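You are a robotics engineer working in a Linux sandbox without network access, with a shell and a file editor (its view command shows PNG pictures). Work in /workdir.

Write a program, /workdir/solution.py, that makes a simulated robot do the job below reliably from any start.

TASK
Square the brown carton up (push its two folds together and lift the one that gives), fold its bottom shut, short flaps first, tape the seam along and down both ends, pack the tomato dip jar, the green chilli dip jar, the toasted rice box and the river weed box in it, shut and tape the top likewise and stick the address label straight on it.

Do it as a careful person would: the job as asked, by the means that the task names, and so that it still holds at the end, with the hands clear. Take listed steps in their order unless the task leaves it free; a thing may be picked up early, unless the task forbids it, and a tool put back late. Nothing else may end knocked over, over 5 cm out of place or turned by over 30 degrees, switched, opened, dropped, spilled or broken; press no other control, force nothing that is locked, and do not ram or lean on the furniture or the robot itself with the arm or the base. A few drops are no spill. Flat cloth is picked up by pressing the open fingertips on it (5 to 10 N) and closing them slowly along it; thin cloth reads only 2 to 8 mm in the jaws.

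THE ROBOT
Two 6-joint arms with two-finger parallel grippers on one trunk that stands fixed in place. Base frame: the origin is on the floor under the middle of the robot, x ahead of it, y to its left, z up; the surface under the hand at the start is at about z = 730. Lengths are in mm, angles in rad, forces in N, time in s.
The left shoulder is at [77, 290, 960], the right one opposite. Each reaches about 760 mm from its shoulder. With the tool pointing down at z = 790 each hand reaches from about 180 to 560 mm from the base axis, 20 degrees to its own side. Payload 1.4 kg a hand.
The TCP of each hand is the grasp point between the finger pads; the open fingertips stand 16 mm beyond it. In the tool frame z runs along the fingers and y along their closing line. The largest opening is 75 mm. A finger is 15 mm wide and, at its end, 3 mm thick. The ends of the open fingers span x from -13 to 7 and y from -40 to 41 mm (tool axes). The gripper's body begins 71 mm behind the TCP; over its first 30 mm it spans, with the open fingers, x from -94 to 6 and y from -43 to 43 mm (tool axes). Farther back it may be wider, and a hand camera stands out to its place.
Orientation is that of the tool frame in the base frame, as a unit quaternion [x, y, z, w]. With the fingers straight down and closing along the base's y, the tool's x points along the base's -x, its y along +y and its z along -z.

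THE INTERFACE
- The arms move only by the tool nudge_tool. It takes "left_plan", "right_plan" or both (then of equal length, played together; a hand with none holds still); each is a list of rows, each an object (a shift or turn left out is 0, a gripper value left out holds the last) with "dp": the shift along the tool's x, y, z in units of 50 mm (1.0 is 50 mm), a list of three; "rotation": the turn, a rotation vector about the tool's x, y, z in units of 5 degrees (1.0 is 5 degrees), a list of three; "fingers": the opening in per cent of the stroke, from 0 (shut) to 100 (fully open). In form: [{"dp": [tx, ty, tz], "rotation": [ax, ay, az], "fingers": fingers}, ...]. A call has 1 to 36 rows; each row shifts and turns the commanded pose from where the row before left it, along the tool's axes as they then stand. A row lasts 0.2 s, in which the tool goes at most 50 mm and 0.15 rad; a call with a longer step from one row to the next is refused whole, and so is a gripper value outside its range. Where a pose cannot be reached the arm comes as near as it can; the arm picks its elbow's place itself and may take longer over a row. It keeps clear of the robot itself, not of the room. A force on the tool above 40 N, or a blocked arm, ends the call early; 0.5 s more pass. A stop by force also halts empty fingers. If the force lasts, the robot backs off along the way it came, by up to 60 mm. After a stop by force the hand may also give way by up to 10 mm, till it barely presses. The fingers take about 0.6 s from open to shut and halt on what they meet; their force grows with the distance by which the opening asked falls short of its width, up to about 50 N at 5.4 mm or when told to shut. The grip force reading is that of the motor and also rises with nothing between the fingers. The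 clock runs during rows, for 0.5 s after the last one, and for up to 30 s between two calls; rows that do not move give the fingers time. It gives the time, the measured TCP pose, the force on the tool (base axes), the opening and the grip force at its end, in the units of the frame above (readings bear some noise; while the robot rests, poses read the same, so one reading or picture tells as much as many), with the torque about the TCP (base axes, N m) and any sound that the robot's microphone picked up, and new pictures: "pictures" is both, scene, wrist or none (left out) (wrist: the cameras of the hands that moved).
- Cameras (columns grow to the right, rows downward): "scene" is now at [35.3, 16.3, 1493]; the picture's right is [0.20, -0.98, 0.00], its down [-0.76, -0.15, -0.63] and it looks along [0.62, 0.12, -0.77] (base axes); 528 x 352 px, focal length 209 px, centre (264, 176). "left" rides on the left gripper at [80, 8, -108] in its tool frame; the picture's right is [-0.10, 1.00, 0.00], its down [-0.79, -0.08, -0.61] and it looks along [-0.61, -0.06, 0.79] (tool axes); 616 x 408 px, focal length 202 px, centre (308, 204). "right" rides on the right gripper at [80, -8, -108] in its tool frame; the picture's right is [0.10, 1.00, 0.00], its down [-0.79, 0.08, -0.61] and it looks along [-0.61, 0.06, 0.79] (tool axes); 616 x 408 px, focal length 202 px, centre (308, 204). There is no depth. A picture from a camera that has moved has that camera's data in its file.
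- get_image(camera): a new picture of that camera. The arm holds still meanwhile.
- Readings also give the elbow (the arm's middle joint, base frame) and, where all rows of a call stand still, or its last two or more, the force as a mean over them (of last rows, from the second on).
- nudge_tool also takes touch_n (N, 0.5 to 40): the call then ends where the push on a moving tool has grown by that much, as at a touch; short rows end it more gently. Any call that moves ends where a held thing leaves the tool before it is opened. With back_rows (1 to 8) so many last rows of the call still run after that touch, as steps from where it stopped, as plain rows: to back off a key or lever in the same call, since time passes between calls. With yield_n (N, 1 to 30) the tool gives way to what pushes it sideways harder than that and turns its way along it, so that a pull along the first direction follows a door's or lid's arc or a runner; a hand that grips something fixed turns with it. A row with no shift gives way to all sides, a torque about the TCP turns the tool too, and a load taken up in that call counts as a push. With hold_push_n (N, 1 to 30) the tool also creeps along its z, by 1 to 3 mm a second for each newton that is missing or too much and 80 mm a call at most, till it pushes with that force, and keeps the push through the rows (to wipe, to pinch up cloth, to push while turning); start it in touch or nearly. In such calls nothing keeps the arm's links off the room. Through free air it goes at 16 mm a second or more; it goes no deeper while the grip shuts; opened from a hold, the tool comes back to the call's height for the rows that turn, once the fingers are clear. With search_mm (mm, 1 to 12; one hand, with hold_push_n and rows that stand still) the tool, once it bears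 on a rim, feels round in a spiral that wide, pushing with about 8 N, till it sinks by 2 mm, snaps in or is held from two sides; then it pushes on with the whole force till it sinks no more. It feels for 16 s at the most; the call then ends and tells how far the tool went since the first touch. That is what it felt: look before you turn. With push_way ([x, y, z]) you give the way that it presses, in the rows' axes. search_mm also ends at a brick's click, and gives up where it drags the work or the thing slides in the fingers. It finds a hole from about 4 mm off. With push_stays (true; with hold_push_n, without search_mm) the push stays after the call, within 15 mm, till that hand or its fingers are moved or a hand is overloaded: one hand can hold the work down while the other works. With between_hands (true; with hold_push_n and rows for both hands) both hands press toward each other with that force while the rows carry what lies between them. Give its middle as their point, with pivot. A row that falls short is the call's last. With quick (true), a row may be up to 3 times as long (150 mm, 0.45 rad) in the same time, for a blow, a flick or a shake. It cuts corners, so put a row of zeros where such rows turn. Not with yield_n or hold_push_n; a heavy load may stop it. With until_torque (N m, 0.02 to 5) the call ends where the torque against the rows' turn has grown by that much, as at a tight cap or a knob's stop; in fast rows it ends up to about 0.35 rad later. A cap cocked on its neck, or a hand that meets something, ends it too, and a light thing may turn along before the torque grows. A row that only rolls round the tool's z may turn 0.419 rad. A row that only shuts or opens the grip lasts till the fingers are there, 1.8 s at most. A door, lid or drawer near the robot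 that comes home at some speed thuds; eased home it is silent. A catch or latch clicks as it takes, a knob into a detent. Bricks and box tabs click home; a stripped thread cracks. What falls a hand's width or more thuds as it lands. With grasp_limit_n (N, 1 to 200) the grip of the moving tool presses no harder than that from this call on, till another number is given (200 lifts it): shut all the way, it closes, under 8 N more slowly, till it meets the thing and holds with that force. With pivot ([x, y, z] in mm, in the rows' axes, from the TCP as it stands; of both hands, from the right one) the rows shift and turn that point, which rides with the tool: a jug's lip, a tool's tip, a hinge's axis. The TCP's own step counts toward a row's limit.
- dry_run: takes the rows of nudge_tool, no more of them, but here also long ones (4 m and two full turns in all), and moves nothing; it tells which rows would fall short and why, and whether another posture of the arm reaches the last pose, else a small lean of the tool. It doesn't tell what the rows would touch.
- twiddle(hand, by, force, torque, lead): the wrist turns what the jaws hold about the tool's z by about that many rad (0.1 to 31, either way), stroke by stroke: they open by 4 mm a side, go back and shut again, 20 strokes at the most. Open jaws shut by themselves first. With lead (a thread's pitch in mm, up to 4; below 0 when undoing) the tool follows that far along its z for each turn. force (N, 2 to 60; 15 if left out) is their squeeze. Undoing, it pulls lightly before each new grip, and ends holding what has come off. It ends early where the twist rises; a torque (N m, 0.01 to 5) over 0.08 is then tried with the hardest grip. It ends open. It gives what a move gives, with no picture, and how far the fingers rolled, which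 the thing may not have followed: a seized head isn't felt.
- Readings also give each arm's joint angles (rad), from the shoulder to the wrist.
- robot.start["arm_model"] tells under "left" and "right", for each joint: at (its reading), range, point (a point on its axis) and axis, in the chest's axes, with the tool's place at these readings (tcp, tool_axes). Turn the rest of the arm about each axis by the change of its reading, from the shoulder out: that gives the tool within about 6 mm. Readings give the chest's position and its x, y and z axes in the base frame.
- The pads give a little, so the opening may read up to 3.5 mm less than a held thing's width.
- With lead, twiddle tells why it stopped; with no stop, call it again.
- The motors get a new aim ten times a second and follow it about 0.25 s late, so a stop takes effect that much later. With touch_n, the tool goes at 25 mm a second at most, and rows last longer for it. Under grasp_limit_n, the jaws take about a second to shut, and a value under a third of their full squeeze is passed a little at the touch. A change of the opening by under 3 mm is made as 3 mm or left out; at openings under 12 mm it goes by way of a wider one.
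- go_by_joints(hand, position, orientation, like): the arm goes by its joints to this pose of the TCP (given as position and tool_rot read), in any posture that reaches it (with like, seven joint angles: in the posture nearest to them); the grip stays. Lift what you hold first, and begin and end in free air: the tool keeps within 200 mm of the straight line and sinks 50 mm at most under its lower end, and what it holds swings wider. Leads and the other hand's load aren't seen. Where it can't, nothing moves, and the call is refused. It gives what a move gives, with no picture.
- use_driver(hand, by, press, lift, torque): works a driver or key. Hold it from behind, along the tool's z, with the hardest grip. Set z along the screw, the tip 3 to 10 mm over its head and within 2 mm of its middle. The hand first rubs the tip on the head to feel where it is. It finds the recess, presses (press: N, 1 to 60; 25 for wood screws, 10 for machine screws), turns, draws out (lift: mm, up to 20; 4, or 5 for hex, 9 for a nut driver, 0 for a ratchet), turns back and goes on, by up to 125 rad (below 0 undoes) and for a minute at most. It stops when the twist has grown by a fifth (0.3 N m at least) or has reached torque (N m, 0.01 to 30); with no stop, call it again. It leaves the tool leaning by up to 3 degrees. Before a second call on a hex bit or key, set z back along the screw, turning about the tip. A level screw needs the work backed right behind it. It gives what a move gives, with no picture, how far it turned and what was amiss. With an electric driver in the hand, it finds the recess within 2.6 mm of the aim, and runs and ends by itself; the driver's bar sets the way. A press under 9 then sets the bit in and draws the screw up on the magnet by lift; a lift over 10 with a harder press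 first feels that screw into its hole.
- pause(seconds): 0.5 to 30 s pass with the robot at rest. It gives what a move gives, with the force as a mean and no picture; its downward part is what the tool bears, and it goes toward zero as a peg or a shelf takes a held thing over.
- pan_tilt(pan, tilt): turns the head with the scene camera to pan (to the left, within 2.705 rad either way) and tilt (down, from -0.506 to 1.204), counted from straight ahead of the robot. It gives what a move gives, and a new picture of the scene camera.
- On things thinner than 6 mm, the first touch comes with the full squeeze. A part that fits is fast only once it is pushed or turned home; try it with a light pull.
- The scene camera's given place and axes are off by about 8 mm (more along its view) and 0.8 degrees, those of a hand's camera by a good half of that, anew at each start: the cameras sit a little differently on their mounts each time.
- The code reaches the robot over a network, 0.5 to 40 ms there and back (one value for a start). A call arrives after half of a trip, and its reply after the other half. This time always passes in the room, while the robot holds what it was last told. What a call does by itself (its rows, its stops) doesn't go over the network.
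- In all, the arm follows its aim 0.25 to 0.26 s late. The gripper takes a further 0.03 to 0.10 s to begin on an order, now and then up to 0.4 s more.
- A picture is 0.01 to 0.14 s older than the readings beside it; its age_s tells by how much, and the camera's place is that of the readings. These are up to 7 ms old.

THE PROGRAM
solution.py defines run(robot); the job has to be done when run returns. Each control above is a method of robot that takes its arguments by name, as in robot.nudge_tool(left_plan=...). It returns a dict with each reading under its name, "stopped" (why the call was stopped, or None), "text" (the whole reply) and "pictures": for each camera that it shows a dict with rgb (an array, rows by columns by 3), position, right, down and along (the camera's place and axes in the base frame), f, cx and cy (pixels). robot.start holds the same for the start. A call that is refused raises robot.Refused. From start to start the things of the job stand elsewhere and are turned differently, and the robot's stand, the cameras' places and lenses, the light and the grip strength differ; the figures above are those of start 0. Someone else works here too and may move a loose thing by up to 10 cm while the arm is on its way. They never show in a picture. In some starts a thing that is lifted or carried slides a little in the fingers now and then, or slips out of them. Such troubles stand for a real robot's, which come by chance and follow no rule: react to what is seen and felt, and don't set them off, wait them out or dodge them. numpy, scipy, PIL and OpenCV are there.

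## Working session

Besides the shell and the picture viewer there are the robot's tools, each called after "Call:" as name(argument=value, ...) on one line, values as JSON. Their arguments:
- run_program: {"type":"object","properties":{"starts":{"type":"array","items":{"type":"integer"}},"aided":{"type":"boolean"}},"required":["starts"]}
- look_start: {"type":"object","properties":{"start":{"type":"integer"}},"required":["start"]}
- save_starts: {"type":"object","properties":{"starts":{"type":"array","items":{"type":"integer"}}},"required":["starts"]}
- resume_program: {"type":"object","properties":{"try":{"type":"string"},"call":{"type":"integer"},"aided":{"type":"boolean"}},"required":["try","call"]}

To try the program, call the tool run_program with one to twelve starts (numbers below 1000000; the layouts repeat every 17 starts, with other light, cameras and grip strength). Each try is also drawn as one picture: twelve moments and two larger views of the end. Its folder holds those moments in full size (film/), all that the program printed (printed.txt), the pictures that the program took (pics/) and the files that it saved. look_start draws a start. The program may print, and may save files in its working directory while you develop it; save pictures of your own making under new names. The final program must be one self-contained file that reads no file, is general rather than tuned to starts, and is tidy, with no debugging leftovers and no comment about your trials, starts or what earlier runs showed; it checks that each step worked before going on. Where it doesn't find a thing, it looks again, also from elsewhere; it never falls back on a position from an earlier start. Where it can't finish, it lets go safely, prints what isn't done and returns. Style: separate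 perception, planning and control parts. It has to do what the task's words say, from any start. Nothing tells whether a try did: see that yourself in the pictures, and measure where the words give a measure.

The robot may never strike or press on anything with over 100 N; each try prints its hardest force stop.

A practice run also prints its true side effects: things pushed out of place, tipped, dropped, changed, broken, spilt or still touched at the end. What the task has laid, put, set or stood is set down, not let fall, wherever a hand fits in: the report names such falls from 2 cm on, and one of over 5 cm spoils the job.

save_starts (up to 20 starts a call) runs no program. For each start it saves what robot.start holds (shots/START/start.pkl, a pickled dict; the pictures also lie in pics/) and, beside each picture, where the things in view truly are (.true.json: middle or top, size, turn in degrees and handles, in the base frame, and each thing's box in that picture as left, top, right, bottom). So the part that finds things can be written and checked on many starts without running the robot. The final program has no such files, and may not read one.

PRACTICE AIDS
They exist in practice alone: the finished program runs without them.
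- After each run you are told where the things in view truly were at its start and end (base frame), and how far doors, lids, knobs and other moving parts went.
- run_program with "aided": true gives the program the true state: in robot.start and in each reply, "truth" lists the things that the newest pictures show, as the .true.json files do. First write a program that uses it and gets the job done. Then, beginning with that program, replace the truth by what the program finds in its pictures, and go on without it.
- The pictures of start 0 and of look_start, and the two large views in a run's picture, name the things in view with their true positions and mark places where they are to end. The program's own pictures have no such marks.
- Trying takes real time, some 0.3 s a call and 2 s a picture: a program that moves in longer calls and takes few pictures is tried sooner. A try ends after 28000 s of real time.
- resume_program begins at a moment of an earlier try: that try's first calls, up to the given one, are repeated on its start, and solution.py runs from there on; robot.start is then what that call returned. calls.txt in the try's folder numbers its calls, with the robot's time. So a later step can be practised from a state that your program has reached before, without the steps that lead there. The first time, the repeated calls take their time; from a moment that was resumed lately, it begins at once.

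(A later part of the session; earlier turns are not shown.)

```bash
cd /workdir && ls && wc -l src/*.py && cat x.py
```

```text
__pycache__
chk.py
cnt.sh
crop.py
devh.py
fake.py
forces.py
fuzz.py
last.sh
lg.sh
lib.py
lp.sh
lr.sh
maps.py
mk.sh
mkall.sh
mkworlds.py
mont.py
old
pics
runs
shots
solution.py
src
start0
sub.py
summ.py
t.py
t2.py
t_flaps.py
things.pkl
view.py
views.pkl
worlds.pkl
wp.py
x.py
x_fold.py
   658 src/10_geometry.py
   349 src/20_perception.py
   148 src/25_finding.py
   229 src/30_planning.py
   499 src/35_plans.py
   100 src/36_closing.py
   164 src/37_taping.py
    56 src/38_packing.py
    33 src/39_label.py
   262 src/40_control.py
   139 src/45_eyes.py
   188 src/50_hands.py
   337 src/60_job.py
   150 src/62_closing.py
   135 src/63_taping.py
    40 src/64_packing.py
    71 src/65_label.py
    72 src/70_run.py
  3630 total
TRIES=5
GUN_DROP=(68,71,73,75,77,79,0,3); JAR_DROP=(69,72,74,76,80,68,71,1,3)
def main(j):
    todo={'tape gun':j.S in GUN_DROP,'green chilli dip jar':j.S in JAR_DROP}; move=j.move
    def dropping(arm,way,**o):
        caller=sys._getframe(2).f_code.co_name
        if arm.holds and todo.get(arm.holds[0].name) and o.get('speed')==100 and isinstance(way,list) and (caller=='put_in' or caller=='tape' and j.world.packed):
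            t=arm.holds[0]; P=arm.model.forward(np.array([g.to for g in way]))*arm.holds[1].pose.inverse()
            ok=np.nonzero(P.R[:,2,2]<cos(55+j.S%3*12) if t.name=='tape gun' else P.p[:,2]>TABLE+100)[0]
            if len(ok):
                todo[t.name]=False; move(arm,way[:ok[0]+1],**o); say('DROP',t.name,P.p[ok[0]].round(0),P.R[ok[0],2,2].round(2))
                j.rig.grip(arm,t.GIRTH+24); j.rig.call('pause',seconds=2); raise Trouble('dropped on purpose')
        return move(arm,way,**o)
    j.move=dropping
    among=j.eyes.find_among
    def logged(G,*a):
        r=among(G,*a)
        if not isinstance(G[0],Carton): say('AMONG',describe(r),r and r.pose.R[:,2].round(2),r and r.pose.R[2].round(2),'TRUE',[(v['centre'],v['yaw'],v['tilt']) for n,v in j.rig.seen.items() if n.endswith(G[0].name)])
        return r
    j.eyes.find_among=logged
    say('undone',j.do())
def fake_patches():
    n=[0]
    def among(self,G,*a):
        if isinstance(G[0],Carton): return self.world.put(G[0])
        n[0]+=1; k=sys._getframe(3).f_code.co_name!='topple_gun'; t=G[k]
        return self.world.put(t.at(t.pose.moved(vec(20,-330,0) if isinstance(t,Jar) else vec(-60,-30,0))) if k else t)
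    Eyes.find_among=among; globals()['TRIES']=4
_trace(TapingPlanner,'toppling')
```

```bash
cd /workdir && cat src/30_planning.py src/38_packing.py src/64_packing.py
```

```text
# ======================================================================
# Planning
# ======================================================================

def hand_balls(opening):
    """Balls (x, y, z, radius) that fill the gripper, in the tool's frame; fingertips first."""
    balls = []
    for z, xs, out, radius in ((13, (-9, 2), 1.5, 3), (4, (-14, -6, 2), 1.5, 4), (-10, (-25, -12, 0), 2, 6),
                               (-28, (-44, -24, -3), 5, 9), (-55, (-80, -57, -33, -8), 11, 14)):
        balls += [(x, side * (opening / 2 + out), z, radius) for side in (1, -1) for x in xs]
    balls += [(x, y, -84, 16) for x in (-80, -56, -32, -8) for y in (-29, 0, 29)]
    balls += [(-44, 0, z, 31) for z in (-115, -140, -170)]
    balls += [(x, 0, -118, 10) for x in (0, 25, 50)] + [(86, 0, -116, 24)]
    return np.array(balls, float)


TIP_BALLS, FINGER_BALLS = 10, 22
ARM_RADII = vec(34, 44, 36, 36, 38, 40, 58, 42, 42)


def body_balls(model, q, opening, held=None):
    """Centres and radii of the balls that fill an arm and what it holds."""
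    tool, points, directions = model.links(q)
    hand = hand_balls(opening)
    hand = hand if held is None else np.vstack([hand, held])
    centres = tool.p[..., None, :] + hand[:, :3] @ np.swapaxes(tool.R, -1, -2)
    shoulder, elbow, wrist, swivel = np.moveaxis(points[..., 1:5, :], -2, 0)
    arm = [swivel - 68 * model.chain.side * directions[..., 4, :]]
    arm += [wrist + (elbow - wrist) * part for part in (0, 0.2, 0.4, 0.6, 0.8, 1)]
    arm += [elbow + (shoulder - elbow) * part for part in (0.3, 0.6)]
    return np.concatenate([centres, np.stack(arm, -2)], -2), np.concatenate([hand[:, 3], ARM_RADII])


def joined(balls):
    """Rows of sets of balls as one set."""
    centres, radii = balls
    return centres.reshape(-1, 3), np.tile(radii, len(centres))


def distance_to(solids, centres, radii):
    """The least distance of each set of balls from some solids."""
    least = np.full(centres.shape[:-2], 200.0)
    low, high = centres.min(tuple(range(centres.ndim - 1))), centres.max(tuple(range(centres.ndim - 1)))
    for solid in solids:
        reach = np.abs(solid.pose.R) @ solid.half + 120
        if (solid.pose.p + reach > low).all() and (solid.pose.p - reach < high).all():
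            least = np.minimum(least, (solid.distance(centres) - radii).min(-1))
    return least


def distance_between(first, second):
    """The least distance between two sets of balls."""
    (a, a_radii), (b, b_radii) = first, second
    squares = (a ** 2).sum(-1)[..., None] + (b ** 2).sum(-1)[..., None, :] - 2 * a @ np.swapaxes(b, -1, -2)
    return (np.sqrt(np.maximum(squares, 0)) - a_radii[:, None] - b_radii).min((-1, -2))


class Space:
    """The room as one arm finds it.

    The whole arm keeps off the solids, and off the balls of the other arm. The first
    few balls of the fingers, and what the hand holds, may touch what is near."""
    BODY = [Solid(Pose((-20, 0, 868)), (390, 1000, 56)), Solid(Pose((0, 0, 1200)), (80, 80, 620), True)]

    def __init__(self, model, opening, solids, near=(), other=None, held=None, free_balls=TIP_BALLS):
        self.model, self.opening, self.other, self.held = model, opening, other, held
        self.solids, self.near, self.free_balls = [*self.BODY, *solids], list(near), free_balls

    def balls(self, q):
        return body_balls(self.model, q, self.opening, self.held)

    def clearance(self, q):
        centres, radii = self.balls(q)
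        least = distance_to(self.solids, centres, radii)
        if self.near:
            rest = np.r_[self.free_balls:len(hand_balls(0)), -len(ARM_RADII):0]
            least = np.minimum(least, distance_to(self.near, centres[..., rest, :], radii[rest]))
        if self.other is not None:
            least = np.minimum(least, distance_between((centres, radii), self.other) - 10)
        return least

    def passable(self, a, b, floor):
        """Whether the straight way between two postures keeps a floor of clearance. Tight parts are tried more finely."""
        count = 2 + int(np.abs((b - a) * vec(500, 500, 400, 260, 200, 110)).sum() / 22)
        q = np.linspace(a, b, count)
        clearance = self.clearance(q)
        if (clearance < floor(q)).any():
            return False
        tight = np.minimum(clearance[:-1], clearance[1:]) < 14
        q = np.linspace(q[:-1][tight], q[1:][tight], 5)[1:-1].reshape(-1, 6)
        return not tight.any() or (self.clearance(q) >= floor(q)).all()

    def route(self, start, goal):
        """Joint waypoints from start to goal through free air, with room to spare if there is any."""
        for margin, growth in ((22.0, 0.3), (18.0, 0.1)):
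            try:
                return self.route_with(margin, growth, start, goal)
            except Trouble:
                pass
        return self.route_with(6.0, 0.1, start, goal)

    def floor(self, margin, growth, start, goal):
        """The clearance that postures on a route need: it grows with the distance from the ends, up to a margin."""
        def needed(q):
            length, angle = places.gap(self.model.forward(q[..., None, :]))
            return np.minimum(margin, (slack + growth * (length + 100 * angle)).min(-1))

        ends = np.array([start, goal])
        places, slack = self.model.forward(ends), np.minimum(self.clearance(ends), margin) - 1.5
        return needed

    def first_free(self, ways):
        """The waypoints of the first of some rows of postures, all between the same ends, that leads through free air."""
        for batch in np.split(ways, range(0, len(ways), 60))[1:]:
            floor = self.floor(18.0, 0.2, batch[0, 0], batch[0, -1])
            for steps in ([7], [3, 11], slice(None)):
                batch = batch[(self.clearance(batch[:, steps]) >= floor(batch[:, steps])).all(1)] if len(batch) else batch
            for way in batch:
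                if all(self.passable(a, b, floor) for a, b in zip(way, way[1:])):
                    return [*way[1:-1][np.abs(np.diff(way[:-1], axis=0)).max(1) > 0.005], way[-1]]
        return None

    def route_with(self, margin, growth, start, goal):
        floor = self.floor(margin, growth, start, goal)
        if self.passable(start, goal, floor):
            return [goal]
        outs, ins = self.escapes(start, floor), self.escapes(goal, floor)
        ways = sorted(([start, a, b, goal] for a in outs for b in ins), key=lambda way: norm(np.diff(way, axis=0)).sum())
        for way in ways:
            if self.passable(way[1], way[2], floor):
                return self.shortened(way, floor)
        way = self.grow_trees(*[max(side, key=lambda q: self.clearance(q)) for side in (outs, ins)], floor)
        return self.shortened([start, *way, goal], floor)

    def escapes(self, q, floor):
        """A posture itself, and those that are freely reached from it by backing and rising."""
        pose = self.model.forward(q)
        back, up = vec((0, 60, 40, 0, 60, 0, 0, 30), (70, 0, 70, 140, 140, 220, 35, 0))
        joints, margin = self.model.inverse(pose.backed(back[:, None]).moved(up[:, None] * Z))
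        return [q] + [other for other in joints[margin > 0.03] if self.passable(q, other, floor)]

    def grow_trees(self, start, goal, floor):
        trees, random = [([start], [None]), ([goal], [None])], np.random.default_rng(0)
        low = np.maximum(np.minimum(start, goal) - 0.9, self.model.chain.low + 0.1)
        high = np.minimum(np.maximum(start, goal) + 0.9, self.model.chain.high - 0.1)

        def extend(tree, target, step):
            nodes, parents = tree
            i = int(np.argmin(norm(np.array(nodes) - target)))
            q = nodes[i] + (target - nodes[i]) * min(1, step / (norm(target - nodes[i]) + 1e-9))
            if not self.passable(nodes[i], q, floor):
                return False
            nodes.append(q)
            parents.append(i)
            return True

        def branch(tree):
            i, way = len(tree[0]) - 1, []
            while i is not None:
                way.append(tree[0][i])
                i = tree[1][i]
            return way

        for n in range(600):
            one, other = trees[n % 2], trees[1 - n % 2]
            target = random.uniform(low, high)
            if n % 4 < 2:
                target = np.clip(random.normal(one[0][random.integers(len(one[0]))], 0.25), low, high)
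            if extend(one, target, 0.4) and extend(other, one[0][-1], 9):
                return branch(trees[0])[::-1] + branch(trees[1])[1:]
        raise Trouble("no free way for the arm was found")

    def shortened(self, way, floor):
        short, i = [], 0
        while i < len(way) - 1:
            i = next(j for j in range(len(way) - 1, i, -1) if j == i + 1 or self.passable(way[i], way[j], floor))
            short.append(way[i])
        return short


class Demand:
    """Rows of tool poses that an arm has to reach, with so much room (mm) and so much play (rad)."""

    def __init__(self, space, poses, room=15.0, play=0.25):
        self.space, self.room = space, room
        self.q, margin = space.model.inverse(Pose.stack(poses, 1))
        self.suppleness = np.minimum(margin.min(1) / play, 1)
        self.suppleness[np.abs(np.diff(self.q, axis=1)).max((1, 2), initial=0) > 2.0] = -1

    def roominess(self, rows):
        return self.space.clearance(self.q[rows]).min(1) / self.room

    def merits(self):
        """How well each row is met: 1 at best, and not above 0 if it is not."""
        merit, reached = self.suppleness.copy(), np.nonzero(self.suppleness > 0)[0]
        for rows in np.split(reached, range(0, len(reached), 200))[1:]:
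            merit[rows] = np.minimum(merit[rows], self.roominess(rows))
        return merit


def ranked(demands, cost, count=1):
    """The best few rows that meet all demands, each with its score: 1 at best, less its cost."""
    merit = np.min([demand.suppleness for demand in demands], 0)
    cost = np.broadcast_to(cost, merit.shape)
    order = np.nonzero((merit > 0) & np.isfinite(cost))[0]
    order, best = order[np.argsort((cost - merit)[order], kind="stable")], []
    for first in range(0, len(order), 60):
        rows = order[first:first + 60]
        if len(best) == count and (merit - cost)[rows[0]] <= best[-1][1]:
            break
        for demand in demands:
            if len(rows):
                merit[rows] = np.minimum(merit[rows], demand.roominess(rows))
                rows = rows[merit[rows] > 0]
        best = sorted(best + list(zip(rows, (merit - cost)[rows])), key=lambda pair: -pair[1])[:count]
    return best


def best_of(options, what):
    """The rest of the option whose first item, its score, is the highest."""
    if not options:
        raise Trouble(f"no way was found to {what}")
    return max(options, key=lambda option: option[0])[1:]


def choose(what, demands, cost):
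    return best_of([(score, row) for row, score in ranked(demands, cost)], what)[0]


class PackingPlanner(TapingPlanner):
    """Plans how the right hand puts the goods into the carton. They keep to the left, out of the right flap's sweep.

    The hand is nearly as long as the carton: its body has to pass the right flap's edge, and later its camera the left one's.
    So a slot is a place on the floor, and the places over which the good is lowered at first and at last."""
    SLOTS = {"tomato dip jar": ((-77, 46), (-67, 40), (-67, 40)), "green chilli dip jar": ((-77, -28), (-67, -24), (-67, -24)),
             "toasted rice box": ((0, 44), (-16, 39), (2, 40)), "river weed box": ((0, -17), (-16, -17), (2, -17))}
    DESCENT = ((195, 20), (140, 12), (100, 4), (75, 0), (65, 0), (35, 0), (8, 0))

    def way_in(self, good, goal):
        """A good's poses from over the carton down to its goal, which is in the frame of the carton's floor.

        High up, the hand cannot point straight down, so the good leans toward the robot at first."""
        floor, (slot, first, last) = self.world["carton"].floor(), vec(*self.SLOTS[good.name])
        return [floor * Pose(goal.p + (*((first if height > 70 else last) - slot), height), rx(lean) @ goal.R)
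                for height, lean in self.DESCENT] + [floor * goal]

    def packing_grips(self, good):
        """The grip that fits best into the carton, in each of a good's like turns, and the good's goal with each.

        The hand tilts to lift its camera over the left flap, and leans away from the long wall. The other flaps give a little."""
        carton = self.world["carton"].folded({(wall, "top"): 0 for wall in Carton.HINGE})
        (x, y), (half_width, _, half_height), jar = self.SLOTS[good.name][0], good.shape[0].half, isinstance(good, Jar)
        tilt, lean, yaw = grid((3, 6, 9, 12, 15), range(-8, 13, 4), range(-30, 31, 10) if jar else (0,))
        grips = Pose(np.tile((0, 0 if jar else 6, 2 * half_height - 1), (len(tilt), 1)), down(90, -tilt))
        goals = Pose(np.column_stack([0 * lean + x, 0 * lean + y, half_width * np.abs(sin(lean))]), rx(np.sign(y) * lean) @ rz(yaw - 90))
        giving = carton.folded({(wall, "top"): -9 for wall in ("front", "right", "back")})
        space = self.space(self.right, 45, skip=[carton.name, good.name], other=None)
        space.solids += [panel.placed(carton.pose) for (_, end), panel in giving.panels().items() if end != "bottom"]
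        space.solids += [solid.placed(carton.floor()) for packed in self.world.packed for solid in packed.solids()]
        way = [pose * grips for pose in self.way_in(good, goals)]
        wrist = Space(self.right.model, 45, [], carton.solids(), free_balls=len(hand_balls(0)))
        demands = [Demand(space, way[:-1], 16, 0.15), Demand(space, way[-1:], 3, 0.15), Demand(wrist, way[-1:], 20, 0.15)]
        row = choose(f"pack the {good.name}", demands, np.abs(lean) / 100 + tilt / 200)
        turns = Pose(R=rz(np.arange(0, 360, 20 if jar else 180)))
        return turns * grips[row], goals[row] * turns.inverse()

    def packing(self, good):
        """The hold and the goal for a good, or None if it cannot be taken in that way where it is."""
        grips, goals = self.packing_grips(good)
        options = [(score, Hold(self.right, grips[row], opening, 70), goals[row]) for opening, penalty in self.openings(good)
                   for row, score in ranked([self.pick_demand(good, self.right, good.pose * grips, opening)], penalty)
                   if score > 0.15]
        return best_of(options, "take a good") if options else None

    def staging(self, good):
        """A hold on a good, and a pose on the table from which the right hand can pack it. None if there is none."""
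        grips, _ = self.packing_grips(good)
        spots, costs = self.free_spots(good, (), ())
        near = norm((spots.p - self.right.model.chain.base)[:, :2]) < 510
        poses = spots[near][:, None] * grips
        demand = self.pick_demand(good, self.right, Pose(poses.p.reshape(-1, 3), poses.R.reshape(-1, 3, 3)), self.openings(good)[1][0])
        merit = demand.merits().reshape(-1, len(grips.p)).max(1)
        return self.carry(good, spots[near], np.where(merit > 0.5, costs[near] - 1.5 * merit, np.inf))

    # ---------------------------------------------------------------- packing

    def pack(self, name):
        """Put a good into the carton, by way of a place nearer to the right hand if it cannot take it where it is."""
        self.keep_in_place("top")
        for _ in range(6):
            good = self.world[name]
            if self.carton.contains(good):
                return self.world.pack(good)
            fetched = self.fetch(good, self.plan.packing)
            if fetched:
                self.put_in(*fetched)
            elif not (self.carry(good, self.plan.staging) or self.get_at(good, self.plan.work_room(self.place))):
                break
        raise Trouble(f"the {name} is not in the carton")

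    def put_in(self, arm, goal):
        """Lower the good that a hand holds to its goal on the carton's floor, and look at it there."""
        good, hold = arm.holds
        self.go(arm, self.plan.way_in(good, goal)[0] * hold.pose)
        self.rig.settle(arm)
        self.eyes.check_grip(arm)
        floor = self.locate(self.carton, arm, spread=Carton.LOOSE).floor()
        way = [pose * hold.pose for pose in self.plan.way_in(good, goal)]
        self.move(arm, way[0])
        for pose in way[1:-1]:
            if arm.lag[2] < -14:
                raise Trouble(f"something is in the way of the {good.name}")
            self.rig.settle(arm, within=2, tries=1)
            self.move(arm, pose, speed=70)
        self.move(arm, way[-1].moved(4 * Z), speed=30)
        arm.unload()
        self.move(arm, Go())
        if arm.lost_hold:
            raise Trouble(f"the {good.name} slipped out of the fingers")
        self.rig.grip(arm, good.GIRTH + 10)
        arm.holds = arm.held = None
        self.move(arm, [way[-1].moved(30 * Z), *way[2::-1]], speed=110)
        self.eyes.find(self.world.put(good.at(floor * Pose(goal.p * (1, 1, 0), rz(heading(goal.R[:, 0]))))), arm)
```

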